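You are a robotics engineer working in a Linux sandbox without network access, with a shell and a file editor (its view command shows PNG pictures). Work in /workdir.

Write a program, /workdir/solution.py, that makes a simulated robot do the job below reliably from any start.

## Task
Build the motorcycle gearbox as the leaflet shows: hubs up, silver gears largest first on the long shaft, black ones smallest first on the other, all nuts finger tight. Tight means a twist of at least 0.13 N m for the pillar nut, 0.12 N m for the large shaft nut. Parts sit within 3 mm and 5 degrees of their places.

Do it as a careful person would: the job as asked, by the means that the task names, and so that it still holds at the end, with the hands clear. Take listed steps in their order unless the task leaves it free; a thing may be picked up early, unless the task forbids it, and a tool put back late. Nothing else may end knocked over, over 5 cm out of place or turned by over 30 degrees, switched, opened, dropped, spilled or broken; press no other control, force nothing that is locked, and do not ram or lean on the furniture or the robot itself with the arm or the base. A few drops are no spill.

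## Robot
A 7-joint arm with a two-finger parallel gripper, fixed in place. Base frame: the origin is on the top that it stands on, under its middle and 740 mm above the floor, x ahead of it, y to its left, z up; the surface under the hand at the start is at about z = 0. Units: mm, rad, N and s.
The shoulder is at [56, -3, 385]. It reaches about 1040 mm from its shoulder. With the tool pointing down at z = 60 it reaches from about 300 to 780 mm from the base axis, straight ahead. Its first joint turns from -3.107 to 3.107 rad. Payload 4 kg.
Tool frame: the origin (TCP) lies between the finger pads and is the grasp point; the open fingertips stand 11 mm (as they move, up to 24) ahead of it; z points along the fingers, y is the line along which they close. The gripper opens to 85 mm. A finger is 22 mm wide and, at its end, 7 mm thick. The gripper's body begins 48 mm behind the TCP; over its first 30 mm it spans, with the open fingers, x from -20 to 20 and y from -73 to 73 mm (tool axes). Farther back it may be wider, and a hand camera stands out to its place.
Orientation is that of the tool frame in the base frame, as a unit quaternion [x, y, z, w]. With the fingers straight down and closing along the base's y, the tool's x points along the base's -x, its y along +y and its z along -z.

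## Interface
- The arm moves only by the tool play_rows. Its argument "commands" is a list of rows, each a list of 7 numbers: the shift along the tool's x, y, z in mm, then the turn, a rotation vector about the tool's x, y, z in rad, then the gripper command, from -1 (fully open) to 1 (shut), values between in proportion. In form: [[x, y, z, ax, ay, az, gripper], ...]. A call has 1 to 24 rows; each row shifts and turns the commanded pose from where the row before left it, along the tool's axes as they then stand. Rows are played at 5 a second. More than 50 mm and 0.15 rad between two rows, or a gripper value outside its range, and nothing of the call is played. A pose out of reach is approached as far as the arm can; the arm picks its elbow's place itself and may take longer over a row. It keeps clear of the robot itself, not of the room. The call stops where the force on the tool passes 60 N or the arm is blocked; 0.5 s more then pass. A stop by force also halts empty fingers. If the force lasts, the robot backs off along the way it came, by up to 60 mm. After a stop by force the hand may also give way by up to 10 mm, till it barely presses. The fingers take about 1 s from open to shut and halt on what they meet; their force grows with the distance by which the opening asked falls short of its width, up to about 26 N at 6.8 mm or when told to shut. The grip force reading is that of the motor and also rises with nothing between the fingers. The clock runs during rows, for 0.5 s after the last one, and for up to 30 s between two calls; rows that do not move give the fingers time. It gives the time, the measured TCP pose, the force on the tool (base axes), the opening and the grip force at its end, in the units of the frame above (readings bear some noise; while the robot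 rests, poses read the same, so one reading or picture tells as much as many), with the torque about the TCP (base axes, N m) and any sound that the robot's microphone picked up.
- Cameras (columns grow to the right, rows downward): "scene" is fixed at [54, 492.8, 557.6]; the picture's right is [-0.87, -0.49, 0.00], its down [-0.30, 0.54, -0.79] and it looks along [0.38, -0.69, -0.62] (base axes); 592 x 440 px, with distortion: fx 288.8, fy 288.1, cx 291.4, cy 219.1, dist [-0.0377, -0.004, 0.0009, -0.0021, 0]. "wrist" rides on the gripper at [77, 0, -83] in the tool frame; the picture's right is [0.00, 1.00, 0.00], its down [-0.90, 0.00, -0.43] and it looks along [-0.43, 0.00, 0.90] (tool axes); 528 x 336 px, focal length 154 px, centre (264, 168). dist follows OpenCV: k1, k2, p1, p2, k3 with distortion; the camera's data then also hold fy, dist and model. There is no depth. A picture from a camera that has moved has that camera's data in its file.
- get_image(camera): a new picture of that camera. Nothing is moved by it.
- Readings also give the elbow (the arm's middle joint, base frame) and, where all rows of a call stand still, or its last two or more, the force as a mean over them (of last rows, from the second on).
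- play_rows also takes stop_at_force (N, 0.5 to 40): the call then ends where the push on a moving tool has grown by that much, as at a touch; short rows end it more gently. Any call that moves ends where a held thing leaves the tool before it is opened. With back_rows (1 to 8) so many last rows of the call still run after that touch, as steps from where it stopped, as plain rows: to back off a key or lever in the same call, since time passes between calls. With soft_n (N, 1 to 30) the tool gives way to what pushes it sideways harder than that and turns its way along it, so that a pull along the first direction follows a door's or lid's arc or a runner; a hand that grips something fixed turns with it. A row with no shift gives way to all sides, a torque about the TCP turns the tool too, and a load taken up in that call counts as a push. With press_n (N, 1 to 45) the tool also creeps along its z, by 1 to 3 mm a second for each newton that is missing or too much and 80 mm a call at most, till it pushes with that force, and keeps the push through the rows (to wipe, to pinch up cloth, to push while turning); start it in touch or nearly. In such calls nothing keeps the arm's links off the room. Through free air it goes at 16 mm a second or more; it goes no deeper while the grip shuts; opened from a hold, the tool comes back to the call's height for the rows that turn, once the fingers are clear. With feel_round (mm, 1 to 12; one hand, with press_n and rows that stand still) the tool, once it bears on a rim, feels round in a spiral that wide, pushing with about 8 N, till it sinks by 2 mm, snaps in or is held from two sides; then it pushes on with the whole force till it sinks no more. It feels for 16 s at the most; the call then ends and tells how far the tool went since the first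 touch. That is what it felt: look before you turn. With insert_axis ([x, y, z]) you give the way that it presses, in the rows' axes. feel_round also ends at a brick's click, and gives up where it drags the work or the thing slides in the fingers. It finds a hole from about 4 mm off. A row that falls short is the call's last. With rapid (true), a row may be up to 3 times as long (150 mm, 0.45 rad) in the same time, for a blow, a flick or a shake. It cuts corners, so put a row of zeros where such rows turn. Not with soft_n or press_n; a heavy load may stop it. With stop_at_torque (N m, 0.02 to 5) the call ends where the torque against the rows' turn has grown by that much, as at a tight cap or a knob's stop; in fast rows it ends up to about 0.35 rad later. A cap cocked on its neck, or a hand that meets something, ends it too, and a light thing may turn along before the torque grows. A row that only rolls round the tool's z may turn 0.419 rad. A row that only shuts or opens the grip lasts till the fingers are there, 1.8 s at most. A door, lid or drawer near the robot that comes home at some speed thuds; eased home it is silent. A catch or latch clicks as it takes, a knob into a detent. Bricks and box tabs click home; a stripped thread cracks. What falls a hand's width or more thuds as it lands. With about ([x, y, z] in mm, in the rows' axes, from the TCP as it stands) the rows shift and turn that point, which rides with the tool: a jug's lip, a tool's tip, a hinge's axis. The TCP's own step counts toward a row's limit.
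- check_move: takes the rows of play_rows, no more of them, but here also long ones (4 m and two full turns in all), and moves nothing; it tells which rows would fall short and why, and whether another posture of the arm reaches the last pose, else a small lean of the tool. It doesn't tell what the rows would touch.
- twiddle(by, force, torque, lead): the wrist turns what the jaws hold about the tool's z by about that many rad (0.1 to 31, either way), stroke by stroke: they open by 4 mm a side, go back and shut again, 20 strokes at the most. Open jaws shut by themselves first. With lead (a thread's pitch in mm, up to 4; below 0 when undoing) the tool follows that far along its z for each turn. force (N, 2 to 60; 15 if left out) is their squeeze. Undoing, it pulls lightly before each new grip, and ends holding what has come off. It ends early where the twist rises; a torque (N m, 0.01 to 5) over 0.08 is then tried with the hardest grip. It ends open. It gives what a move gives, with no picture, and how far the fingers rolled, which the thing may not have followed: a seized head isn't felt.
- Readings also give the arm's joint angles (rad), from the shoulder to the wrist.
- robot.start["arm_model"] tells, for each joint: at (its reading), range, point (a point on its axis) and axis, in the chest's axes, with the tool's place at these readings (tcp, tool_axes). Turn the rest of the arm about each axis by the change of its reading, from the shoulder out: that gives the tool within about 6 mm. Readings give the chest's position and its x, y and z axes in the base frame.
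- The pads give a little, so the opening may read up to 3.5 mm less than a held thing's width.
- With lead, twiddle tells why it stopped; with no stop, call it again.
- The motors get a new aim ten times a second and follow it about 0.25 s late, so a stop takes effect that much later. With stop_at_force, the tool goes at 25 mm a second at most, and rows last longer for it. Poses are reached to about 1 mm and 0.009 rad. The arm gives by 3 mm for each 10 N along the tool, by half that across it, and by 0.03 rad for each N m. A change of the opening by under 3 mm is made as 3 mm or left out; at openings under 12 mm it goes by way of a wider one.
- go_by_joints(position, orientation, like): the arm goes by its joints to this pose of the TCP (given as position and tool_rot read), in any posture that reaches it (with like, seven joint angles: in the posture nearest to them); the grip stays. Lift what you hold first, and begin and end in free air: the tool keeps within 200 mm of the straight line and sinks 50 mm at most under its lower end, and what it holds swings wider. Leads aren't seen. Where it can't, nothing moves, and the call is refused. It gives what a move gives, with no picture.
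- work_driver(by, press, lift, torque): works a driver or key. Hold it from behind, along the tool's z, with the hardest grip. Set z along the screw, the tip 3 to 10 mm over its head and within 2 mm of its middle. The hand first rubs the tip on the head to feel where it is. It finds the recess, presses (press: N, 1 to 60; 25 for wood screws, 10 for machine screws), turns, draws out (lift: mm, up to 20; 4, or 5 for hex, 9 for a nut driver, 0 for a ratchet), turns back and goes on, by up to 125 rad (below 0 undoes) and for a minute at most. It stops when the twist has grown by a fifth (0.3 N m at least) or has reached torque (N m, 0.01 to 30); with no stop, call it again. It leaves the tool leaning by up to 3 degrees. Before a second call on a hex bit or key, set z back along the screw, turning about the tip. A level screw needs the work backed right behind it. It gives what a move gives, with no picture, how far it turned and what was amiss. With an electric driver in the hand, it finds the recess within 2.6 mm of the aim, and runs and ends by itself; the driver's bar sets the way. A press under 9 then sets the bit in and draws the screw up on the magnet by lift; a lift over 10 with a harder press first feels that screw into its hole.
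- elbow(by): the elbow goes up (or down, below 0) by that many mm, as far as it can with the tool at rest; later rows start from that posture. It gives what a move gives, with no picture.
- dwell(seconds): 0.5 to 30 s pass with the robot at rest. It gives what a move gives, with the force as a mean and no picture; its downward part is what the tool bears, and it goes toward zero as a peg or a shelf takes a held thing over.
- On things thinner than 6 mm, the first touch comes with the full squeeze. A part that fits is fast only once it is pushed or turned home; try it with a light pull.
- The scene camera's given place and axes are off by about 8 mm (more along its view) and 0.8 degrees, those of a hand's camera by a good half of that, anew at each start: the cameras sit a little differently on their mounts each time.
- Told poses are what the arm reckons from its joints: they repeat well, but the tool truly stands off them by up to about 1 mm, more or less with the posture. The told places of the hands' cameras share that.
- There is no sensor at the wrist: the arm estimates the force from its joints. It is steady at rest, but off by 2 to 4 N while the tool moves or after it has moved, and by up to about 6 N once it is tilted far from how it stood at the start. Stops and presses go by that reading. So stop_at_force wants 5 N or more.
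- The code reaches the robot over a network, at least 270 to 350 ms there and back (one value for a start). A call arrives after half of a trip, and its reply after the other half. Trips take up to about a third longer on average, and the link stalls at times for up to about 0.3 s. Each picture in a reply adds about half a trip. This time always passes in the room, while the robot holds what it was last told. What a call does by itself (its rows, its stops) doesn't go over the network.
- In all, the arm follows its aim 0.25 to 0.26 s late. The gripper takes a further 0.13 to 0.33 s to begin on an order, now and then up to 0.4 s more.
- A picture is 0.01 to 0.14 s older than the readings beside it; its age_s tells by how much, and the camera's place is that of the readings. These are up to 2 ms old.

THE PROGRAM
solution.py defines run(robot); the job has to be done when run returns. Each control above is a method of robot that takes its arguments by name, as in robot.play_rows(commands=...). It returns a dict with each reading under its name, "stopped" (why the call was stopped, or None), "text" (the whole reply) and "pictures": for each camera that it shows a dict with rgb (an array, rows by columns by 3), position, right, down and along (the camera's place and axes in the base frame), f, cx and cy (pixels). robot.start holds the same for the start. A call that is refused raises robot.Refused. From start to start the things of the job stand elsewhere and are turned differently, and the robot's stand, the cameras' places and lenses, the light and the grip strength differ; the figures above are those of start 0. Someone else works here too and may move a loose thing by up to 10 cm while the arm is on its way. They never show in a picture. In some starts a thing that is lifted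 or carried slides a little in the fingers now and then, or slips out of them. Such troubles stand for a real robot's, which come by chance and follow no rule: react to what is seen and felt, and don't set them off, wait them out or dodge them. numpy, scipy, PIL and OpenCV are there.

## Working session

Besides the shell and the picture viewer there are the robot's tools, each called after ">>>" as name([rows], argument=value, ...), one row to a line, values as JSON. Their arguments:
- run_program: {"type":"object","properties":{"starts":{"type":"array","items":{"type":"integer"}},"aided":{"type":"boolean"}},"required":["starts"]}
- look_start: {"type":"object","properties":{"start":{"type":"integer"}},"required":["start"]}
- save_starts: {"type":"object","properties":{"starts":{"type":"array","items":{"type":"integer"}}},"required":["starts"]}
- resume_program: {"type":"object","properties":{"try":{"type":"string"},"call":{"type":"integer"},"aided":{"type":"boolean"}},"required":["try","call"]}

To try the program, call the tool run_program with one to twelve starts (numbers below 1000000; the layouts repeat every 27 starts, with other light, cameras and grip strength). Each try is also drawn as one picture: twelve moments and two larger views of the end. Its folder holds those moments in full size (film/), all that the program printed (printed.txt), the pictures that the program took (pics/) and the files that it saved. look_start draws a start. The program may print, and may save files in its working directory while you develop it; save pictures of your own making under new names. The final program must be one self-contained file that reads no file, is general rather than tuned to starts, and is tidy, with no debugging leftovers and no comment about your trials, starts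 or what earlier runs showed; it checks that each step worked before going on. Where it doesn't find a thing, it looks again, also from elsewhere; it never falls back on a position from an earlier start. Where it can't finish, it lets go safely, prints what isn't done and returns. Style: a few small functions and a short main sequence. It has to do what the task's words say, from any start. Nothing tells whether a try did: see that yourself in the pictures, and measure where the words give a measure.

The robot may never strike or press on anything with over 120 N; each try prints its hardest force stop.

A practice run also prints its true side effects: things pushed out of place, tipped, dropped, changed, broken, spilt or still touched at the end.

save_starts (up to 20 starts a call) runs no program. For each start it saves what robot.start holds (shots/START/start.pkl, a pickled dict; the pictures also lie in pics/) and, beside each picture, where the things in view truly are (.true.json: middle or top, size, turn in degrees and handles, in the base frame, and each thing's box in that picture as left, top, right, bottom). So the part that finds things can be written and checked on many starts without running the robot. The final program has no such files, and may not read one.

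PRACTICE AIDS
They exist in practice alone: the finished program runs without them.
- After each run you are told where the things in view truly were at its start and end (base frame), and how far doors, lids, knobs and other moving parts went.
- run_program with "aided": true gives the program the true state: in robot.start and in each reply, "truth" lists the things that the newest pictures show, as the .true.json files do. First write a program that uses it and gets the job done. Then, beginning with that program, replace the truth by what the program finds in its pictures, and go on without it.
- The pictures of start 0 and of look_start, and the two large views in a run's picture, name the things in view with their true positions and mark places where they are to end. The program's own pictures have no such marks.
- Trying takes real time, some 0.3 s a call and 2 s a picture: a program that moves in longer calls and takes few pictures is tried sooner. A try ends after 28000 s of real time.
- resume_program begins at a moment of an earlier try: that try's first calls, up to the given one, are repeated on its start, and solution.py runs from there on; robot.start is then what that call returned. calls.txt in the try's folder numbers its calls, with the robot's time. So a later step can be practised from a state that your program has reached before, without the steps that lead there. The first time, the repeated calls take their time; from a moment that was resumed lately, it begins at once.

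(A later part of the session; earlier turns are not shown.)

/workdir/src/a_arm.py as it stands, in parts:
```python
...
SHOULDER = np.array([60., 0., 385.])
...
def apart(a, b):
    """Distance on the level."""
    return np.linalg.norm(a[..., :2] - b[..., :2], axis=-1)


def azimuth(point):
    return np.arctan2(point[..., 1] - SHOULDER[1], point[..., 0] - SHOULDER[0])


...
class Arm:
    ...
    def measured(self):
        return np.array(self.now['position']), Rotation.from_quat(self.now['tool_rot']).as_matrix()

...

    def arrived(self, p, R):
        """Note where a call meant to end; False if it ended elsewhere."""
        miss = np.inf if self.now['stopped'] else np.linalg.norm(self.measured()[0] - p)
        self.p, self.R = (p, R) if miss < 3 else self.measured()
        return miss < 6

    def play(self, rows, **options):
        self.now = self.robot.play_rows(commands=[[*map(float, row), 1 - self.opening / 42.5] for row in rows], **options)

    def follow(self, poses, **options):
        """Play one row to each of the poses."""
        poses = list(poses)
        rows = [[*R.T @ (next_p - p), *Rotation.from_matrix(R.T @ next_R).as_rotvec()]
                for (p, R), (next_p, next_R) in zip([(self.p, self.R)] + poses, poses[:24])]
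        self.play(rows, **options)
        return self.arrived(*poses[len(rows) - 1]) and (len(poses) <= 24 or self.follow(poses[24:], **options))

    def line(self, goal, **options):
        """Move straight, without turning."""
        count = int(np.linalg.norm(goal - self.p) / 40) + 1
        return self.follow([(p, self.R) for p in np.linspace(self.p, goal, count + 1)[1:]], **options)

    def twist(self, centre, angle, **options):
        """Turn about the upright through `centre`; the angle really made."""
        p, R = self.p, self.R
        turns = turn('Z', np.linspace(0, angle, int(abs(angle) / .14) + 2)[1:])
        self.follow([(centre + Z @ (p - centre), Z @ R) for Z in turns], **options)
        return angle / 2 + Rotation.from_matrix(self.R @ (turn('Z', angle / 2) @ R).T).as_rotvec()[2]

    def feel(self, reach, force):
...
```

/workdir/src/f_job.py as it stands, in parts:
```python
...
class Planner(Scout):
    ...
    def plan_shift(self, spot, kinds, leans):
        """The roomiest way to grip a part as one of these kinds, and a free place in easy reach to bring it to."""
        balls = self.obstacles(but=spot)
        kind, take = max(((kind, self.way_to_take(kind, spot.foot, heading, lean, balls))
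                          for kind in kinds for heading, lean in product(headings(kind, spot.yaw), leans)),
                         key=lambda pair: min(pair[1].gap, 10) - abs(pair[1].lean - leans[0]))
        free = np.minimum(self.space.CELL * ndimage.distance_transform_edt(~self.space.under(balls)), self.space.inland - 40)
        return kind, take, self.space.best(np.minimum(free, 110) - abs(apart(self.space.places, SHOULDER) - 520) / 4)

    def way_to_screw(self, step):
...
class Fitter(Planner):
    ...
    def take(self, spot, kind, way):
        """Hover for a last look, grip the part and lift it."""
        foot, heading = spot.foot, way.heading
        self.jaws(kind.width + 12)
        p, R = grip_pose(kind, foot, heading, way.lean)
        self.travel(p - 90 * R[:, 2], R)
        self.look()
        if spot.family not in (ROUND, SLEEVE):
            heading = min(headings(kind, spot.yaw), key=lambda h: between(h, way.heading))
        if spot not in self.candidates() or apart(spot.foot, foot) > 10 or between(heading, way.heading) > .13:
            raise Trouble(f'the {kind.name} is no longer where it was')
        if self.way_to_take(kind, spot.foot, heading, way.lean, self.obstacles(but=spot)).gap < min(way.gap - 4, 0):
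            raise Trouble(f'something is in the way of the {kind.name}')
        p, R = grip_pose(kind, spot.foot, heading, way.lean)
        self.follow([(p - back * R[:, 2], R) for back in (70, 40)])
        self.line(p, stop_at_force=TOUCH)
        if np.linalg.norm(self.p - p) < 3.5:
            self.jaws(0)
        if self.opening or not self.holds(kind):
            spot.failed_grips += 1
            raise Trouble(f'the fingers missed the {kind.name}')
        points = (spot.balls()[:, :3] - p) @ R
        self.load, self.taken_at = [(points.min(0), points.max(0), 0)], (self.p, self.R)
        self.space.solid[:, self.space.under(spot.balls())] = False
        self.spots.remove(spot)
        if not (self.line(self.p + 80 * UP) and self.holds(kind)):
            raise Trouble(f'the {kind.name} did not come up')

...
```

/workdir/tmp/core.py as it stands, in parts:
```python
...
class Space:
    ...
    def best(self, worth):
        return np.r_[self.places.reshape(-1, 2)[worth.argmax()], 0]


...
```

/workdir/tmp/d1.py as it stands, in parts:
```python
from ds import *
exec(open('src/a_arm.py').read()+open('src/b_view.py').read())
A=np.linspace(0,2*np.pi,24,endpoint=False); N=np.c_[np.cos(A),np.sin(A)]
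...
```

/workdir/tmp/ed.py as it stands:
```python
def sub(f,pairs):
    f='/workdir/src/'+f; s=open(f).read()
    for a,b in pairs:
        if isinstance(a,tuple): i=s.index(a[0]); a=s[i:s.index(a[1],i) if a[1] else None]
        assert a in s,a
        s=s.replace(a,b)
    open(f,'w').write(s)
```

```bash
cd /workdir/runs; for s in 164 167 170 171; do echo == $s; awk '/ take </{n=0; printf "\n%s | ", substr($0,1,110)} /^ +\. /{ if (n>=0 && match($0,/w=[0-9.]+/)) {w=substr($0,RSTART,RLENGTH); match($0,/p=\[[^\]]*\]/); split(substr($0,RSTART+3,RLENGTH-4),a," "); if (a[3]<50) printf "%s@%s ", w, a[3]}} /DONE/{printf "DONE"; n=-1} /TROUBLE/{printf "T"; n=-1}' 024_start$s/log.txt | sed 's/\] y.*> /] /' | cut -c1-200; done
```

```text
== 164

  take <small black gear [133.8 512.8   0. ] small black gear (gap 4.4 h375 l58 z0.0) [call 47 t | w=45.9@45.2 w=45.9@24. w=35.3@24.1 T
 take <small black gear [-58.5 542.    0. ] small black gear (gap 47.8 h105 l0 z0.0) [call 67 t=15 | w=38.1@34.8 w=26.0@35.3 w=26.0@35.3 w=36.0@35.3 DONE
  take <front sprocket [390.6 147.3   0. ] front sprocket (gap 11.9 h65 l58 z0.0) [call 83 t=191 | w=70.7@42.5 w=70.7@21.5 w=56.1@24.2 T
 take <front sprocket [381.2 148.7   0. ] front sprocket (gap 26.2 h30 l8 z0.0) [call 98 t=223 pi | w=38.1@34.4 w=25.7@34.3 w=25.7@34.1 w=36.0@34.1 DONE
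  take <largest black gear [ 49.6 426.9   0. ] largest black gear (gap 11.9 h-8 l58 z0.0) [call  | w=62.0@43.9 w=62.0@22.8 w=51.5@23.2 T
 take <largest black gear [ -0.6 454.2   0. ] largest black gear (gap 47.8 h105 l0 z0.0) [call 131 | w=37.5@40.8 T
 take <largest black gear [ -0.6 454.5   0. ] largest black gear (gap 47.8 h105 l0 z0.0) [call 13 | w=37.5@40.7 T
  take <largest black gear [ -1.3 454.1   0. ] largest black gear (gap 12.6 h59 l58 z0.0) [call 1 | w=62.9@29.4 w=62.9@44.2 w=62.9@22.9 w=51.1@23. T
 take <largest black gear [ -4.3 448.4   0. ] largest black gear (gap 47.8 h105 l0 z0.0) [call 173  | w=38.1@40.7 T
 take <largest black gear [ -3.8 448.7   0. ] largest black gear (gap 47.8 h105 l0 z0.0) [call 18 | w=38.1@40.8 T
  take <largest black gear [ -4.3 448.4   0. ] largest black gear (gap 12.9 h-9 l58 z0.0) [call  | T
  take <largest black gear [ -3.9 448.6   0. ] largest black gear (gap 12.9 h-12 l58 z0.0) [call | T
  take <largest black gear [ -3.9 448.7   0. ] largest black gear (gap 12.9 h-15 l58 z0.0) [call | T
  take <largest black gear [ -4.  448.4   0. ] largest black gear (gap 12.9 h54 l58 z0.0) [call 2 | w=62.0@37.6 w=62.0@43.8 w=62.0@22.6 w=51.1@22.7 T
== 167

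  take <largest silver gear [297.5  76.5   0. ] largest silver gear (gap 11.6 h72 l58 z0.0) [call | w=73.6@42.8 w=73.6@21.9 w=63.2@21.9 T
 take <largest silver gear [-59.5 575.7   0. ] largest silver gear (gap 47.8 h105 l0 z0.0) [call 7 | w=37.6@34.8 w=25.2@35.2 w=25.2@35.2 w=34.8@35.2 DONE
  take <smallest black gear [273.1 818.6   0. ] smallest black gear (gap 14.6 h74 l58 z0.0) [ca | w=37.6@45.7 w=37.6@23.9 w=27.6@24.8 T
 take <smallest black gear [128.6 659.    0. ] smallest black gear (gap 47.8 h90 l0 z0.0) [call 11 | w=30.0@34.7 w=18.8@34.9 w=18.8@34.8 w=28.8@34.7 DONE
  take <smallest silver gear [279.8 191.5   0. ] smallest silver gear (gap 0.7 h88 l58 z0.0) [ca | w=49.6@45. w=49.6@24.3 w=39.2@24.4 T
 take <smallest silver gear [ 52.7 563.1   0. ] smallest silver gear (gap 47.8 h90 l0 z0.0) [call  | w=38.0@34.4 w=0.0@34.8 T
 take <smallest silver gear [ -1.7 632.5   0. ] smallest silver gear (gap 29.5 h90 l15 z0.0) [call | w=38.4@38.6 w=0.0@43.2 T
 take <smallest silver gear [  2.  638.7   0. ] smallest silver gear (gap 36.5 h90 l15 z0.0) [ca | w=38.4@38.2 w=0.0@43.3 T
  take <smallest silver gear [ -3.8 644.    0. ] smallest silver gear (gap 10.5 h135 l58 z0.0) [c | w=50.0@45. w=50.0@23.9 w=39.2@23.7 T
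 take <smallest silver gear [ 77.8 550.2   0. ] smallest silver gear (gap 47.8 h90 l0 z0.0) [call | w=38.0@35.4 w=26.0@35.4 w=26.0@35.2 w=36.0@35.2 DONE
== 170

  take <largest silver gear [  38.7 -249.9    0. ] largest silver gear (gap 17.6 h191 l-8 z0.0) [c | w=74.8@22.5 w=63.5@22.7 w=63.5@22.8 w=74.0@22.9 T
 take <largest silver gear [434.5 423.1   0. ] largest silver gear (gap 47.8 h45 l0 z0.0) [call 61 | w=38.0@35. w=26.0@34.8 w=26.0@34.7 w=36.5@35.1 DONE
  take <smallest black gear [505.9 309.3   0. ] smallest black gear (gap 14.6 h57 l58 z0.0) [ca | w=36.5@45.8 w=36.5@24.4 w=27.5@24.7 T
 take <smallest black gear [544.1 224.4   0. ] smallest black gear (gap 47.8 h30 l0 z0.0) [call 9 | w=30.5@34.4 w=18.5@34.7 w=18.5@34.6 w=28.5@34.5 DONE
  take <smallest silver gear [ 169.6 -319.     0. ] smallest silver gear (gap 13.9 h334 l58 z0.0) | w=50.5@44.7 w=50.5@24.1 w=39.5@24.1 T
 take <smallest silver gear [ 189.6 -407.7    0. ] smallest silver gear (gap 45.1 h285 l15 z0.0)  | w=38.5@37. w=0.0@37. T
 take <smallest silver gear [ 147.7 -442.6    0. ] smallest silver gear (gap 29.8 h285 l15 z0.0)  | w=39.5@37.4 w=39.5@37.4 T
 take <smallest silver gear [ 149.6 -442.7    0. ] smallest silver gear (gap 29.0 h285 l15 z0.0) [c | w=39.5@38.4 w=39.2@38.7 T
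  take <smallest silver gear [ 150.1 -442.2    0. ] smallest silver gear (gap 13.9 h246 l58 z0.0)  | w=49.2@44.7 w=49.2@23.6 w=39.2@23.6 T
 take <smallest silver gear [ 210.3 -381.2    0. ] smallest silver gear (gap 46.7 h285 l8 z0.0) [c | w=38.5@35.4 w=25.5@35.9 w=25.5@35.9 w=36.0@35.9 DONE
== 171

  take <largest silver gear [739.   39.1   0. ] largest silver gear (gap 11.6 h374 l58 z0.0) [call | w=74.5@42.4 w=74.5@21. w=63.7@21.2 T
 take <largest silver gear [ 495.  -305.5    0. ] largest silver gear (gap 46.7 h330 l8 z0.0) [cal | w=38.1@36. w=0.0@36.3 T
 take <largest silver gear [ 564.3 -337.2    0. ] largest silver gear (gap 47.8 h330 l0 z0.0) [ca | w=38.1@40.5 T
 take <largest silver gear [ 567.3 -339.1    0. ] largest silver gear (gap 47.8 h330 l0 z0.0) [ca | w=38.1@40.5 T
  take <largest silver gear [ 567.8 -339.5    0. ] largest silver gear (gap 11.6 h4 l58 z0.0) [call | w=74.0@42.3 w=74.0@21.7 w=63.2@21.9 T
 take <largest silver gear [ 482.3 -314.2    0. ] largest silver gear (gap 47.8 h330 l0 z0.0) [cal | w=37.5@34.4 w=25.9@34.7 w=25.9@35. w=35.6@35. DONE
  take <smallest black gear [153.8 142.8   0. ] smallest black gear (gap 8.4 h365 l-30 z0.0) [cal | w=38.3@28.6 w=26.7@28.9 w=26.7@28.6 w=36.5@28.5 T
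 take <smallest black gear [ 388.3 -400.2    0. ] smallest black gear (gap 47.8 h315 l0 z0.0) [ca | w=30.5@34.6 w=18.4@34.9 w=18.4@34.5 w=28.9@34.4 DONE
  take <smallest silver gear [ 495.2 -150.7    0. ] smallest silver gear (gap 13.9 h8 l58 z0.0) | w=49.7@44.8 w=49.7@23.8 w=39.2@23.8 T
 take <smallest silver gear [ 536.3 -455.     0. ] smallest silver gear (gap 45.1 h315 l15 z0.0)  | w=37.5@36.4 w=32.1@37.2 T
 take <smallest silver gear [ 521.3 -459.3    0. ] smallest silver gear (gap 46.7 h315 l8 z0.0) [c | w=38.9@38. w=0.0@42.8 T
 take <smallest silver gear [ 523.6 -462.7    0. ] smallest silver gear (gap 46.7 h315 l8 z0.0) [ | w=38.9@37.9 w=0.0@43.1 T
  take <smallest silver gear [ 525.4 -465.6    0. ] smallest silver gear (gap 13.9 h246 l58 z0.0) | w=50.0@45. w=50.0@23.6 w=39.2@23.6 T
 take <smallest silver gear [ 521.3 -451.5    0. ] smallest silver gear (gap 46.7 h315 l8 z0.0) [ | w=38.1@35.7 w=25.9@36.1 w=25.9@36.1 w=35.9@36.2 DONE
```

```bash
cd /workdir/tmp; python - <<'E'
from ed import sub
sub('a_arm.py',[
(("    def arrived(","    def play("),'''    def arrived(self, p, R):
        """Note where a call meant to end; False if it ended elsewhere."""
        at, axes = self.measured()
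        miss = np.inf if self.now['stopped'] else max(np.linalg.norm(at - p), 30 * np.linalg.norm(axes - R))
        self.p, self.R = (p, R) if miss < 3 else (at, axes)
        return miss < 6

'''),
(("    def follow(","    def twist("),'''    def follow(self, poses, **options):
        """Move through the poses in rows; False if the arm fell short."""
        rows, ends, p, R = [], [], self.p, self.R
        for goal, axes in poses:
            spin = Rotation.from_matrix(R.T @ axes).as_rotvec()
            count = int(max(np.linalg.norm(goal - p) / 45, np.linalg.norm(spin) / .145)) + 1
            for end in np.linspace(p, goal, count + 1)[1:]:
                rows.append([*R.T @ (end - p), *spin / count])
                p, R = end, R @ Rotation.from_rotvec(spin / count).as_matrix()
                ends.append((p, R))
        for first in range(0, len(rows), 24):
            self.play(rows[first:first + 24], **options)
            if not self.arrived(*ends[first:first + 24][-1]):
                return False
        return True

    def line(self, goal, **options):
        return self.follow([(goal, self.R)], **options)

'''),
])
sub('f_job.py',[
("""        return kind, take, self.space.best(np.minimum(free, 110) - abs(apart(self.space.places, SHOULDER) - 520) / 4)
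""","""        awkward = abs(apart(self.space.places, SHOULDER) - 520) / 4 + 40 * abs(azimuth(self.space.places))
        return kind, take, self.space.best(np.minimum(free, 110) - awkward)
"""),
("        self.follow([(p - back * R[:, 2], R) for back in (70, 40)])\n","        self.follow([(p - 40 * R[:, 2], R)])\n"),
])
E
./build.sh; cd ..; OMP_NUM_THREADS=1 timeout 500 python tmp/o1.py 109 122 | cut -c1-600
```

```text
1152 solution.py
109 base r=261 walls=7 nb=20898 t=8 |0 l0 d38 |1 l0 d18 |2 l0 d24 |3 l-15 d0 |4 l-15 d0 |5 l0 d0 |6 l0 d0 |7 l-15 d0 |8 l-8 d0 |9 l0 d0 |10 l0 d0 |11 l-8 d10 |12 l0 d10 |13 l8 d0 scr l-8 s120 g3 |14 l0 d0 scr l0 s180 g2 |15 l-15 d0 |16 l0 d0 scr l0 s180 g2 t=23
```

>>> run_program(starts=[189,191,192,194,197,198,200,203,204,206,208,209])

```text
start 189: the program ran to its end; ended at 1565 s after 666 calls; force stops 0; side effects: none; picture: runs/025_start189/film.png
truly, at the start (base frame, mm): largest silver gear middle [699.0, -286.0, 9.0], turned 57.0 degrees; smallest black gear middle [549.0, -52.0, 9.0], turned 83.0 degrees; large silver gear middle [598.0, -228.0, 9.0], turned 105.0 degrees; small black gear middle [330.0, 30.0, 9.0], turned -36.0 degrees; small silver gear middle [763.0, -445.0, 9.0], turned 126.0 degrees; large black gear middle [419.0, 256.0, 9.0], turned -178.0 degrees; smallest silver gear middle [774.0, -338.0, 9.0], turned -135.0 degrees; largest black gear middle [265.0, -187.0, 9.0], turned -143.0 degrees; pillar sleeve middle [448.0, 147.0, 38.0], turned -106.0 degrees; red shaft bearing middle [602.0, 1.0, 5.0], turned -146.0 degrees; pillar sleeve middle [498.0, 130.0, 38.0], turned -178.0 degrees; red shaft bearing middle [605.0, -126.0, 5.0], turned 41.0 degrees; bearing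 bridge middle [487.0, 72.0, 6.0], turned 178.0 degrees; front sprocket middle [844.0, -225.0, 8.0], turned 110.0 degrees; pillar nut middle [217.0, 320.0, 6.0], turned 98.0 degrees; pillar nut middle [628.0, -443.0, 6.0], turned 143.0 degrees
truly, at the end (base frame, mm): largest silver gear middle [475.0, -121.0, 32.0], turned 62.0 degrees; large silver gear middle [474.0, -121.0, 50.0], turned 127.0 degrees; small black gear middle [445.0, -92.0, 50.0], turned -90.0 degrees; small silver gear middle [475.0, -121.0, 68.0], turned 112.0 degrees; large black gear middle [445.0, -91.0, 68.0], turned 43.0 degrees; largest black gear middle [445.0, -91.0, 86.0], turned -118.0 degrees; pillar sleeve middle [509.0, -155.0, 58.0], turned -108.0 degrees; pillar sleeve middle [410.0, -56.0, 58.0], turned -149.0 degrees; red shaft bearing middle [445.0, -91.0, 104.0], turned 21.0 degrees; bearing bridge middle [460.0, -106.0, 102.0], turned 135.0 degrees; front sprocket middle [475.0, -121.0, 117.0], turned 110.0 degrees; pillar nut middle [509.0, -156.0, 113.0], turned 92.0 degrees; pillar nut middle [410.0, -57.0, 113.0], turned 110.0 degrees; large shaft nut middle [474.0, -121.0, 131.0], turned 110.0 degrees; leaflet middle [699.0, 134.0, 133.0], turned -46.0 degrees
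The gearbox is built.

start 191: the program ran to its end; ended at 486 s after 228 calls; force stops 0; side effects: none; picture: runs/025_start191/film.png
truly, at the start (base frame, mm): largest silver gear middle [482.0, 41.0, 9.0], turned 36.0 degrees; smallest black gear middle [322.0, 496.0, 9.0], turned -139.0 degrees; large silver gear middle [369.0, 277.0, 9.0], turned -11.0 degrees; small black gear middle [134.0, 514.0, 9.0], turned 0.0 degrees; small silver gear middle [270.0, -47.0, 9.0], turned 173.0 degrees; large black gear middle [264.0, 554.0, 9.0], turned -86.0 degrees; smallest silver gear middle [379.0, -39.0, 9.0], turned -66.0 degrees; largest black gear middle [50.0, 428.0, 9.0], turned -125.0 degrees; pillar sleeve middle [260.0, 634.0, 38.0], turned -92.0 degrees; red shaft bearing middle [394.0, 378.0, 5.0], turned 147.0 degrees; pillar sleeve middle [116.0, 572.0, 38.0], turned 175.0 degrees; red shaft bearing middle [208.0, 86.0, 5.0], turned -16.0 degrees; bearing bridge middle [489.0, 655.0, 6.0], turned -79.0 degrees; front sprocket middle [392.0, 147.0, 8.0], turned -150.0 degrees; pillar nut middle [390.0, 484.0, 6.0], turned 114.0 degrees; pillar nut middle [436.0, 294.0, 6.0], turned -67.0 degrees
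truly, at the end (base frame, mm): large silver gear middle [250.0, 279.0, 50.0], turned 11.0 degrees; small silver gear middle [250.0, 279.0, 68.0], turned -110.0 degrees; smallest silver gear middle [250.0, 279.0, 86.0], turned 4.0 degrees; largest black gear middle [250.0, 321.0, 86.0], turned -154.0 degrees; pillar sleeve middle [250.0, 230.0, 58.0], turned -106.0 degrees; red shaft bearing middle [394.0, 378.0, 5.0], turned 147.0 degrees; pillar sleeve middle [249.0, 370.0, 58.0], turned 142.0 degrees; red shaft bearing middle [208.0, 86.0, 5.0], turned -16.0 degrees; bearing bridge middle [489.0, 655.0, 6.0], turned -79.0 degrees; front sprocket middle [392.0, 147.0, 8.0], turned -150.0 degrees; pillar nut middle [390.0, 484.0, 6.0], turned 114.0 degrees; pillar nut middle [436.0, 294.0, 6.0], turned -67.0 degrees; large shaft nut middle [275.0, -127.0, 6.0], turned -134.0 degrees; peg block middle [370.0, 685.0, 16.0], turned -90.0 degrees; assembly lube tub middle [640.0, 720.0, 52.0], turned -73.0 degrees; gear wash can middle [630.0, 820.0, 102.0], turned -69.0 degrees
Stopped: the bearing bridge is out of reach. Not done: bearing bridge, shaft bearing, shaft bearing, pillar nut, pillar nut, front sprocket, large shaft nut

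start 192: the program ran to its end; ended at 1646 s after 715 calls; force stops 0; side effects: none; picture: runs/025_start192/film.png
truly, at the start (base frame, mm): largest silver gear middle [612.0, 255.0, 9.0], turned -120.0 degrees; smallest black gear middle [176.0, 360.0, 9.0], turned -140.0 degrees; large silver gear middle [411.0, 85.0, 9.0], turned -164.0 degrees; small black gear middle [314.0, 377.0, 9.0], turned 4.0 degrees; small silver gear middle [492.0, 295.0, 9.0], turned 124.0 degrees; large black gear middle [-11.0, 441.0, 9.0], turned 3.0 degrees; smallest silver gear middle [708.0, 290.0, 9.0], turned 8.0 degrees; largest black gear middle [229.0, 86.0, 9.0], turned 97.0 degrees; pillar sleeve middle [244.0, 301.0, 44.0], turned 23.0 degrees; red shaft bearing middle [687.0, 487.0, 5.0], turned -93.0 degrees; pillar sleeve middle [-166.0, 330.0, 38.0], turned -82.0 degrees; red shaft bearing middle [650.0, 334.0, 5.0], turned 20.0 degrees; bearing bridge middle [28.0, 286.0, 6.0], turned 91.0 degrees; front sprocket middle [574.0, 519.0, 8.0], turned -23.0 degrees; pillar nut middle [111.0, 287.0, 6.0], turned -20.0 degrees; pillar nut middle [551.0, 403.0, 6.0], turned 68.0 degrees
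truly, at the end (base frame, mm): largest silver gear middle [321.0, 250.0, 32.0], turned -100.0 degrees; large silver gear middle [321.0, 250.0, 50.0], turned -131.0 degrees; small black gear middle [279.0, 250.0, 50.0], turned -47.0 degrees; small silver gear middle [321.0, 250.0, 68.0], turned 130.0 degrees; large black gear middle [279.0, 250.0, 68.0], turned 175.0 degrees; largest black gear middle [279.0, 250.0, 86.0], turned 89.0 degrees; pillar sleeve middle [370.0, 250.0, 58.0], turned -52.0 degrees; red shaft bearing middle [279.0, 250.0, 104.0], turned 112.0 degrees; pillar sleeve middle [230.0, 250.0, 58.0], turned -142.0 degrees; bearing bridge middle [300.0, 250.0, 102.0], turned 0.0 degrees; front sprocket middle [321.0, 250.0, 117.0], turned 95.0 degrees; pillar nut middle [370.0, 250.0, 113.0], turned -70.0 degrees; pillar nut middle [230.0, 250.0, 113.0], turned 66.0 degrees; large shaft nut middle [321.0, 250.0, 131.0], turned 55.0 degrees; leaflet middle [273.0, 572.0, 133.0], turned 7.0 degrees
The gearbox is built.

start 194: the program ran to its end; ended at 1711 s after 822 calls; force stops 0; side effects: none; picture: runs/025_start194/film.png
truly, at the start (base frame, mm): largest silver gear middle [298.0, 78.0, 9.0], turned -155.0 degrees; smallest black gear middle [272.0, 820.0, 9.0], turned 139.0 degrees; large silver gear middle [391.0, 430.0, 9.0], turned -6.0 degrees; small black gear middle [63.0, 462.0, 9.0], turned -145.0 degrees; small silver gear middle [399.0, 313.0, 9.0], turned -90.0 degrees; large black gear middle [179.0, 740.0, 9.0], turned -23.0 degrees; smallest silver gear middle [281.0, 193.0, 9.0], turned -31.0 degrees; largest black gear middle [272.0, 656.0, 9.0], turned 125.0 degrees; pillar sleeve middle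 [208.0, 582.0, 38.0], turned -30.0 degrees; red shaft bearing middle [359.0, -40.0, 5.0], turned -137.0 degrees; pillar sleeve middle [395.0, 669.0, 38.0], turned -25.0 degrees; red shaft bearing middle [410.0, 131.0, 5.0], turned -99.0 degrees; bearing bridge middle [475.0, 667.0, 6.0], turned 81.0 degrees; front sprocket middle [398.0, 41.0, 8.0], turned -5.0 degrees; pillar nut middle [272.0, 556.0, 6.0], turned -175.0 degrees; pillar nut middle [366.0, 223.0, 6.0], turned 88.0 degrees
truly, at the end (base frame, mm): largest silver gear middle [250.0, 379.0, 32.0], turned -95.0 degrees; smallest black gear middle [250.0, 421.0, 32.0], turned 58.0 degrees; large silver gear middle [250.0, 379.0, 50.0], turned -10.0 degrees; small black gear middle [250.0, 421.0, 50.0], turned -138.0 degrees; small silver gear middle [250.0, 379.0, 68.0], turned -71.0 degrees; large black gear middle [250.0, 421.0, 68.0], turned -121.0 degrees; largest black gear middle [250.0, 421.0, 86.0], turned 105.0 degrees; pillar sleeve middle [250.0, 330.0, 58.0], turned -46.0 degrees; red shaft bearing middle [325.0, 381.0, 5.0], turned -106.0 degrees; pillar sleeve middle [249.0, 470.0, 58.0], turned -9.0 degrees; red shaft bearing middle [250.0, 379.0, 104.0], turned -59.0 degrees; bearing bridge middle [250.0, 400.0, 102.0], turned 90.0 degrees; front sprocket middle [398.0, 41.0, 8.0], turned -5.0 degrees; pillar nut middle [272.0, 556.0, 6.0], turned -175.0 degrees; pillar nut middle [366.0, 223.0, 6.0], turned 88.0 degrees; large shaft nut middle [110.0, 231.0, 6.0], turned 126.0 degrees
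Stopped: the shaft bearing is not in sight. Not done: shaft bearing, pillar nut, pillar nut, front sprocket, large shaft nut

start 197: the program ran to its end; ended at 1712 s after 779 calls; force stops 0; side effects: none; picture: runs/025_start197/film.png
truly, at the start (base frame, mm): largest silver gear middle [41.0, -250.0, 9.0], turned -113.0 degrees; smallest black gear middle [506.0, 311.0, 9.0], turned 144.0 degrees; large silver gear middle [450.0, 85.0, 9.0], turned -127.0 degrees; small black gear middle [365.0, 305.0, 9.0], turned -163.0 degrees; small silver gear middle [413.0, -103.0, 9.0], turned -104.0 degrees; large black gear middle [762.0, 262.0, 9.0], turned -106.0 degrees; smallest silver gear middle [171.0, -319.0, 9.0], turned 85.0 degrees; largest black gear middle [274.0, 198.0, 9.0], turned -43.0 degrees; pillar sleeve middle [598.0, 14.0, 38.0], turned 25.0 degrees; red shaft bearing middle [493.0, -122.0, 5.0], turned -165.0 degrees; pillar sleeve middle [349.0, 122.0, 38.0], turned -162.0 degrees; red shaft bearing middle [340.0, -403.0, 5.0], turned 54.0 degrees; bearing bridge middle [784.0, 109.0, 6.0], turned 33.0 degrees; front sprocket middle [147.0, -182.0, 8.0], turned 175.0 degrees; pillar nut middle [535.0, 82.0, 6.0], turned 28.0 degrees; pillar nut middle [386.0, -170.0, 6.0], turned 134.0 degrees
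truly, at the end (base frame, mm): largest silver gear middle [303.0, -50.0, 32.0], turned -1.0 degrees; large silver gear middle [303.0, -50.0, 50.0], turned -131.0 degrees; small silver gear middle [304.0, -50.0, 68.0], turned -64.0 degrees; pillar sleeve middle [368.0, 14.0, 58.0], turned 39.0 degrees; red shaft bearing middle [303.0, -50.0, 104.0], turned 44.0 degrees; pillar sleeve middle [268.0, -85.0, 58.0], turned -179.0 degrees; red shaft bearing middle [333.0, -20.0, 104.0], turned -122.0 degrees; bearing bridge middle [318.0, -35.0, 102.0], turned -135.0 degrees; front sprocket middle [147.0, -182.0, 8.0], turned 175.0 degrees; pillar nut middle [368.0, 14.0, 113.0], turned 3.0 degrees; pillar nut middle [269.0, -85.0, 113.0], turned -139.0 degrees; large shaft nut middle [324.0, -245.0, 6.0], turned -153.0 degrees; leaflet middle [575.0, -242.0, 133.0], turned -133.0 degrees; peg block middle [675.0, 152.0, 16.0], turned -135.0 degrees
Stopped: the pillar nut does not get tight. Not done: pillar nut, front sprocket, large shaft nut

start 198: the program ran to its end; ended at 1903 s after 848 calls; force stops 0; side effects: none; picture: runs/025_start198/film.png
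truly, at the start (base frame, mm): largest silver gear middle [739.0, 39.0, 9.0], turned 21.0 degrees; smallest black gear middle [154.0, 143.0, 9.0], turned -43.0 degrees; large silver gear middle [375.0, 195.0, 9.0], turned 111.0 degrees; small black gear middle [248.0, 231.0, 9.0], turned 44.0 degrees; small silver gear middle [493.0, -23.0, 9.0], turned -131.0 degrees; large black gear middle [139.0, 227.0, 9.0], turned -140.0 degrees; smallest silver gear middle [496.0, -150.0, 9.0], turned 141.0 degrees; largest black gear middle [-5.0, 422.0, 9.0], turned 136.0 degrees; pillar sleeve middle [42.0, 276.0, 38.0], turned 59.0 degrees; red shaft bearing middle [505.0, 87.0, 5.0], turned 176.0 degrees; pillar sleeve middle [211.0, 342.0, 38.0], turned 65.0 degrees; red shaft bearing middle [541.0, -108.0, 5.0], turned 130.0 degrees; bearing bridge middle [236.0, 380.0, 6.0], turned 134.0 degrees; front sprocket middle [711.0, -94.0, 8.0], turned 13.0 degrees; pillar nut middle [360.0, 273.0, 6.0], turned -53.0 degrees; pillar nut middle [556.0, -242.0, 6.0], turned 91.0 degrees
truly, at the end (base frame, mm): largest silver gear middle [333.0, 20.0, 32.0], turned 163.0 degrees; smallest black gear middle [304.0, 50.0, 32.0], turned 50.0 degrees; large silver gear middle [333.0, 21.0, 50.0], turned 137.0 degrees; small black gear middle [303.0, 50.0, 50.0], turned -59.0 degrees; small silver gear middle [333.0, 20.0, 68.0], turned -138.0 degrees; large black gear middle [303.0, 50.0, 68.0], turned 156.0 degrees; largest black gear middle [303.0, 50.0, 86.0], turned 20.0 degrees; pillar sleeve middle [269.0, 85.0, 58.0], turned -47.0 degrees; red shaft bearing middle [303.0, 50.0, 104.0], turned 147.0 degrees; bearing bridge middle [318.0, 35.0, 102.0], turned -45.0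 degrees; front sprocket middle [333.0, 21.0, 117.0], turned 84.0 degrees; pillar nut middle [368.0, -14.0, 113.0], turned 10.0 degrees; pillar nut middle [269.0, 85.0, 113.0], turned -18.0 degrees; large shaft nut middle [333.0, 20.0, 131.0], turned 32.0 degrees; leaflet middle [516.0, 297.0, 133.0], turned -44.0 degrees
The gearbox is built.

start 200: the program ran to its end; ended at 1481 s after 677 calls; force stops 0; side effects: none; picture: runs/025_start200/film.png
truly, at the start (base frame, mm): largest silver gear middle [761.0, -182.0, 9.0], turned -31.0 degrees; smallest black gear middle [584.0, 37.0, 9.0], turned -48.0 degrees; large silver gear middle [588.0, -512.0, 9.0], turned -121.0 degrees; small black gear middle [642.0, -15.0, 9.0], turned 40.0 degrees; small silver gear middle [895.0, -247.0, 9.0], turned -137.0 degrees; large black gear middle [293.0, 106.0, 9.0], turned 120.0 degrees; smallest silver gear middle [722.0, -302.0, 9.0], turned -8.0 degrees; largest black gear middle [409.0, 51.0, 9.0], turned -129.0 degrees; pillar sleeve middle [216.0, 231.0, 38.0], turned -153.0 degrees; red shaft bearing middle [577.0, -53.0, 5.0], turned -127.0 degrees; pillar sleeve middle [231.0, -62.0, 38.0], turned 74.0 degrees; red shaft bearing middle [553.0, -422.0, 5.0], turned 162.0 degrees; bearing bridge middle [351.0, 378.0, 6.0], turned -41.0 degrees; front sprocket middle [565.0, -261.0, 8.0], turned 163.0 degrees; pillar nut middle [405.0, -229.0, 6.0], turned 84.0 degrees; pillar nut middle [779.0, -443.0, 6.0], turned 101.0 degrees
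truly, at the end (base frame, mm): largest silver gear middle [475.0, -121.0, 32.0], turned -25.0 degrees; smallest black gear middle [445.0, -91.0, 32.0], turned 42.0 degrees; large silver gear middle [475.0, -121.0, 50.0], turned -95.0 degrees; small black gear middle [445.0, -92.0, 50.0], turned 95.0 degrees; large black gear middle [445.0, -92.0, 68.0], turned 65.0 degrees; largest black gear middle [445.0, -92.0, 86.0], turned -148.0 degrees; pillar sleeve middle [410.0, -57.0, 58.0], turned 147.0 degrees; red shaft bearing middle [445.0, -91.0, 104.0], turned -173.0 degrees; bearing bridge middle [460.0, -106.0, 102.0], turned -45.0 degrees; front sprocket middle [474.0, -121.0, 117.0], turned 175.0 degrees; pillar nut middle [410.0, -57.0, 113.0], turned 76.0 degrees; pillar nut middle [509.0, -156.0, 113.0], turned 108.0 degrees; large shaft nut middle [474.0, -121.0, 131.0], turned 109.0 degrees; leaflet middle [668.0, 164.0, 133.0], turned -45.0 degrees
The gearbox is built.

start 203: the program ran to its end; ended at 1669 s after 655 calls; force stops 0; side effects: none; picture: runs/025_start203/film.png
truly, at the start (base frame, mm): largest silver gear middle [321.0, 402.0, 9.0], turned 100.0 degrees; smallest black gear middle [31.0, 537.0, 9.0], turned -20.0 degrees; large silver gear middle [652.0, 476.0, 9.0], turned 153.0 degrees; small black gear middle [65.0, 477.0, 9.0], turned 38.0 degrees; small silver gear middle [458.0, 349.0, 9.0], turned -15.0 degrees; large black gear middle [-107.0, 442.0, 9.0], turned 160.0 degrees; smallest silver gear middle [706.0, 320.0, 9.0], turned -44.0 degrees; largest black gear middle [259.0, 126.0, 9.0], turned 60.0 degrees; pillar sleeve middle [123.0, 273.0, 50.0], turned -68.0 degrees; red shaft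 bearing middle [470.0, 421.0, 5.0], turned 34.0 degrees; pillar sleeve middle [-21.0, 249.0, 38.0], turned -102.0 degrees; red shaft bearing middle [714.0, 118.0, 5.0], turned 0.0 degrees; bearing bridge middle [173.0, 260.0, 6.0], turned 145.0 degrees; front sprocket middle [806.0, 452.0, 8.0], turned 35.0 degrees; pillar nut middle [119.0, 433.0, 6.0], turned 4.0 degrees; pillar nut middle [792.0, 173.0, 6.0], turned 89.0 degrees
truly, at the end (base frame, mm): largest silver gear middle [421.0, 250.0, 32.0], turned -76.0 degrees; large silver gear middle [421.0, 250.0, 50.0], turned -81.0 degrees; small silver gear middle [421.0, 250.0, 68.0], turned -30.0 degrees; largest black gear middle [379.0, 250.0, 86.0], turned -75.0 degrees; pillar sleeve middle [330.0, 250.0, 58.0], turned -113.0 degrees; pillar sleeve middle [470.0, 250.0, 58.0], turned -147.0 degrees; red shaft bearing middle [379.0, 250.0, 104.0], turned 29.0 degrees; bearing bridge middle [400.0, 250.0, 102.0], turned 0.0 degrees; front sprocket middle [421.0, 250.0, 117.0], turned 13.0 degrees; pillar nut middle [470.0, 250.0, 113.0], turned -129.0 degrees; pillar nut middle [330.0, 250.0, 113.0], turned 116.0 degrees; large shaft nut middle [421.0, 250.0, 131.0], turned -179.0 degrees; leaflet middle [364.0, 562.0, 133.0], turned -1.0 degrees
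The gearbox is built.

start 204: the program ran to its end; ended at 2747 s after 1116 calls; force stops 0; side effects: gb bearing1 on the floor; picture: runs/025_start204/film.png
truly, at the start (base frame, mm): largest silver gear middle [112.0, -477.0, 9.0], turned 30.0 degrees; smallest black gear middle [736.0, 8.0, 9.0], turned -50.0 degrees; large silver gear middle [-20.0, -244.0, 9.0], turned -161.0 degrees; small black gear middle [301.0, 147.0, 9.0], turned -139.0 degrees; small silver gear middle [128.0, -180.0, 9.0], turned 19.0 degrees; large black gear middle [718.0, 260.0, 9.0], turned 158.0 degrees; smallest silver gear middle [260.0, -254.0, 9.0], turned 126.0 degrees; largest black gear middle [576.0, 178.0, 9.0], turned -59.0 degrees; pillar sleeve middle [431.0, 236.0, 38.0], turned 78.0 degrees; red shaft bearing middle [68.0, -283.0, 5.0], turned 114.0 degrees; pillar sleeve middle [609.0, 231.0, 38.0], turned -37.0 degrees; red shaft bearing middle [108.0, -344.0, 5.0], turned 131.0 degrees; bearing bridge middle [385.0, -144.0, 6.0], turned -137.0 degrees; front sprocket middle [187.0, -389.0, 8.0], turned 21.0 degrees; pillar nut middle [392.0, 193.0, 6.0], turned 118.0 degrees; pillar nut middle [270.0, -180.0, 6.0], turned 145.0 degrees
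truly, at the end (base frame, mm): largest silver gear middle [506.0, -208.0, 9.0], turned -19.0 degrees; large silver gear middle [513.0, -227.0, 24.0], turned 178.0 degrees; small black gear middle [442.0, -239.0, 9.0], turned -60.0 degrees; small silver gear middle [528.0, -233.0, 38.0], turned -56.0 degrees; large black gear middle [456.0, -212.0, 18.0], turned -43.0 degrees; smallest silver gear middle [540.0, -239.0, 51.0], turned 39.0 degrees; largest black gear middle [471.0, -269.0, 18.0], turned -25.0 degrees; pillar sleeve middle [333.0, -233.0, 10.0], turned -55.0 degrees; red shaft bearing middle [525.0, -261.0, 69.0], turned 119.0 degrees; pillar sleeve middle [442.0, -15.0, 10.0], turned -44.0 degrees; bearing bridge middle [513.0, -261.0, 53.0], turned -151.0 degrees; front sprocket middle [187.0, -389.0, 8.0], turned 21.0 degrees; pillar nut middle [270.0, -180.0, 6.0], turned 145.0 degrees; large shaft nut middle [23.0, -396.0, 6.0], turned -126.0 degrees; shim kit box middle [205.0, -700.0, 40.0], turned -155.0 degrees; leaflet middle [623.0, -287.0, 133.0], turned -135.0 degrees
Stopped: the pillar nut is not in sight. Not done: pillar nut, pillar nut, front sprocket, large shaft nut

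start 206: the program ran to its end; ended at 2662 s after 1099 calls; force stops 0; side effects: none; picture: runs/025_start206/film.png
truly, at the start (base frame, mm): largest silver gear middle [567.0, -149.0, 9.0], turned 25.0 degrees; smallest black gear middle [210.0, -4.0, 9.0], turned -156.0 degrees; large silver gear middle [567.0, 28.0, 9.0], turned -40.0 degrees; small black gear middle [65.0, 348.0, 9.0], turned -40.0 degrees; small silver gear middle [632.0, -54.0, 9.0], turned -7.0 degrees; large black gear middle [246.0, -68.0, 9.0], turned 125.0 degrees; smallest silver gear middle [515.0, -377.0, 9.0], turned -117.0 degrees; largest black gear middle [360.0, 366.0, 9.0], turned 178.0 degrees; pillar sleeve middle [348.0, 253.0, 38.0], turned -130.0 degrees; red shaft bearing middle [771.0, -311.0, 5.0], turned 7.0 degrees; pillar sleeve middle [120.0, 327.0, 38.0], turned 141.0 degrees; red shaft bearing middle [713.0, -103.0, 5.0], turned 86.0 degrees; bearing bridge middle [401.0, 130.0, 6.0], turned -55.0 degrees; front sprocket middle [506.0, -24.0, 8.0], turned -53.0 degrees; pillar nut middle [286.0, 150.0, 6.0], turned -69.0 degrees; pillar nut middle [642.0, -310.0, 6.0], turned -141.0 degrees
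truly, at the end (base frame, mm): largest silver gear middle [404.0, -50.0, 32.0], turned -117.0 degrees; smallest black gear middle [374.0, -20.0, 32.0], turned -3.0 degrees; large silver gear middle [404.0, -51.0, 50.0], turned -53.0 degrees; small black gear middle [374.0, -21.0, 50.0], turned 158.0 degrees; large black gear middle [374.0, -21.0, 68.0], turned 92.0 degrees; red shaft bearing middle [374.0, -20.0, 104.0], turned -1.0 degrees; pillar sleeve middle [339.0, 14.0, 58.0], turned 52.0 degrees; red shaft bearing middle [404.0, -50.0, 104.0], turned 67.0 degrees; bearing bridge middle [389.0, -35.0, 102.0], turned -45.0 degrees; front sprocket middle [506.0, -24.0, 8.0], turned -53.0 degrees; pillar nut middle [438.0, -85.0, 113.0], turned -130.0 degrees; pillar nut middle [339.0, 14.0, 113.0], turned -140.0 degrees; large shaft nut middle [435.0, -339.0, 6.0], turned 113.0 degrees; shim kit box middle [1018.0, -113.0, 40.0], turned -65.0 degrees
Stopped: the front sprocket is not in sight. Not done: front sprocket, large shaft nut

start 208: the program ran to its end; ended at 1505 s after 706 calls; force stops 0; side effects: none; picture: runs/025_start208/film.png
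truly, at the start (base frame, mm): largest silver gear middle [348.0, -244.0, 9.0], turned -42.0 degrees; smallest black gear middle [472.0, 10.0, 9.0], turned 151.0 degrees; large silver gear middle [204.0, -354.0, 9.0], turned 157.0 degrees; small black gear middle [469.0, 94.0, 9.0], turned 42.0 degrees; small silver gear middle [108.0, -293.0, 9.0], turned -13.0 degrees; large black gear middle [369.0, 216.0, 9.0], turned 97.0 degrees; smallest silver gear middle [31.0, -247.0, 9.0], turned 113.0 degrees; largest black gear middle [666.0, 261.0, 9.0], turned -169.0 degrees; pillar sleeve middle [527.0, -17.0, 50.0], turned 67.0 degrees; red shaft bearing middle [342.0, -139.0, 5.0], turned -50.0 degrees; pillar sleeve middle [454.0, 71.0, 10.0], turned 47.0 degrees; red shaft bearing middle [409.0, -107.0, 5.0], turned -158.0 degrees; bearing bridge middle [575.0, 26.0, 6.0], turned 48.0 degrees; front sprocket middle [90.0, -426.0, 8.0], turned -105.0 degrees; pillar nut middle [425.0, 273.0, 6.0], turned 123.0 degrees; pillar nut middle [164.0, -206.0, 6.0], turned -45.0 degrees
truly, at the end (base frame, mm): largest silver gear middle [304.0, -50.0, 32.0], turned -44.0 degrees; smallest black gear middle [333.0, -20.0, 32.0], turned -137.0 degrees; large silver gear middle [303.0, -50.0, 50.0], turned -136.0 degrees; small black gear middle [469.0, 94.0, 9.0], turned 42.0 degrees; small silver gear middle [108.0, -293.0, 9.0], turned -13.0 degrees; large black gear middle [369.0, 216.0, 9.0], turned 97.0 degrees; smallest silver gear middle [31.0, -247.0, 9.0], turned 113.0 degrees; largest black gear middle [666.0, 261.0, 9.0], turned -169.0 degrees; pillar sleeve middle [527.0, -17.0, 50.0], turned 67.0 degrees; red shaft bearing middle [342.0, -139.0, 5.0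], turned -50.0 degrees; pillar sleeve middle [454.0, 71.0, 10.0], turned 47.0 degrees; red shaft bearing middle [409.0, -107.0, 5.0], turned -158.0 degrees; bearing bridge middle [575.0, 26.0, 6.0], turned 48.0 degrees; front sprocket middle [90.0, -426.0, 8.0], turned -105.0 degrees; pillar nut middle [164.0, -206.0, 6.0], turned -45.0 degrees; large shaft nut middle [94.0, -177.0, 6.0], turned 94.0 degrees
Stopped: the small black gear is not in sight. Not done: small black gear, small silver gear, large black gear, smallest silver gear, largest black gear, pillar sleeve, pillar sleeve, bearing bridge, shaft bearing, shaft bearing, pillar nut, pillar nut, front sprocket, large shaft nut

start 209: the program ran to its end; ended at 1915 s after 847 calls; force stops 0; side effects: none; picture: runs/025_start209/film.png
truly, at the start (base frame, mm): largest silver gear middle [594.0, -161.0, 9.0], turned 38.0 degrees; smallest black gear middle [169.0, 109.0, 9.0], turned -60.0 degrees; large silver gear middle [695.0, -368.0, 9.0], turned 132.0 degrees; small black gear middle [153.0, 472.0, 9.0], turned -13.0 degrees; small silver gear middle [499.0, 107.0, 9.0], turned 117.0 degrees; large black gear middle [328.0, 289.0, 9.0], turned -42.0 degrees; smallest silver gear middle [455.0, -337.0, 9.0], turned 54.0 degrees; largest black gear middle [53.0, 267.0, 9.0], turned 131.0 degrees; pillar sleeve middle [262.0, 380.0, 38.0], turned -135.0 degrees; red shaft bearing middle [803.0, -207.0, 5.0], turned 142.0 degrees; pillar sleeve middle [348.0, 263.0, 10.0], turned -67.0 degrees; red shaft bearing middle [707.0, -259.0, 5.0], turned 162.0 degrees; bearing bridge middle [296.0, 192.0, 6.0], turned 113.0 degrees; front sprocket middle [817.0, -12.0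, 8.0], turned 172.0 degrees; pillar nut middle [226.0, -12.0, 6.0], turned 26.0 degrees; pillar nut middle [503.0, -2.0, 6.0], turned -112.0 degrees
truly, at the end (base frame, mm): largest silver gear middle [404.0, -50.0, 32.0], turned -92.0 degrees; smallest black gear middle [374.0, -21.0, 32.0], turned -1.0 degrees; large silver gear middle [404.0, -50.0, 50.0], turned 149.0 degrees; small black gear middle [374.0, -21.0, 50.0], turned -32.0 degrees; small silver gear middle [404.0, -50.0, 68.0], turned 120.0 degrees; large black gear middle [328.0, 289.0, 9.0], turned -42.0 degrees; smallest silver gear middle [455.0, -337.0, 9.0], turned 54.0 degrees; largest black gear middle [53.0, 267.0, 9.0], turned 131.0 degrees; pillar sleeve middle [262.0, 380.0, 38.0], turned -135.0 degrees; red shaft bearing middle [803.0, -207.0, 5.0], turned 142.0 degrees; pillar sleeve middle [348.0, 263.0, 10.0], turned -67.0 degrees; red shaft bearing middle [707.0, -259.0, 5.0], turned 162.0 degrees; bearing bridge middle [296.0, 192.0, 6.0], turned 113.0 degrees; front sprocket middle [817.0, -12.0, 8.0], turned 172.0 degrees; pillar nut middle [503.0, -2.0, 6.0], turned -112.0 degrees; large shaft nut middle [653.0, -236.0, 6.0], turned -29.0 degrees
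Stopped: the large black gear is not in sight. Not done: large black gear, smallest silver gear, largest black gear, pillar sleeve, pillar sleeve, bearing bridge, shaft bearing, shaft bearing, pillar nut, pillar nut, front sprocket, large shaft nut
```

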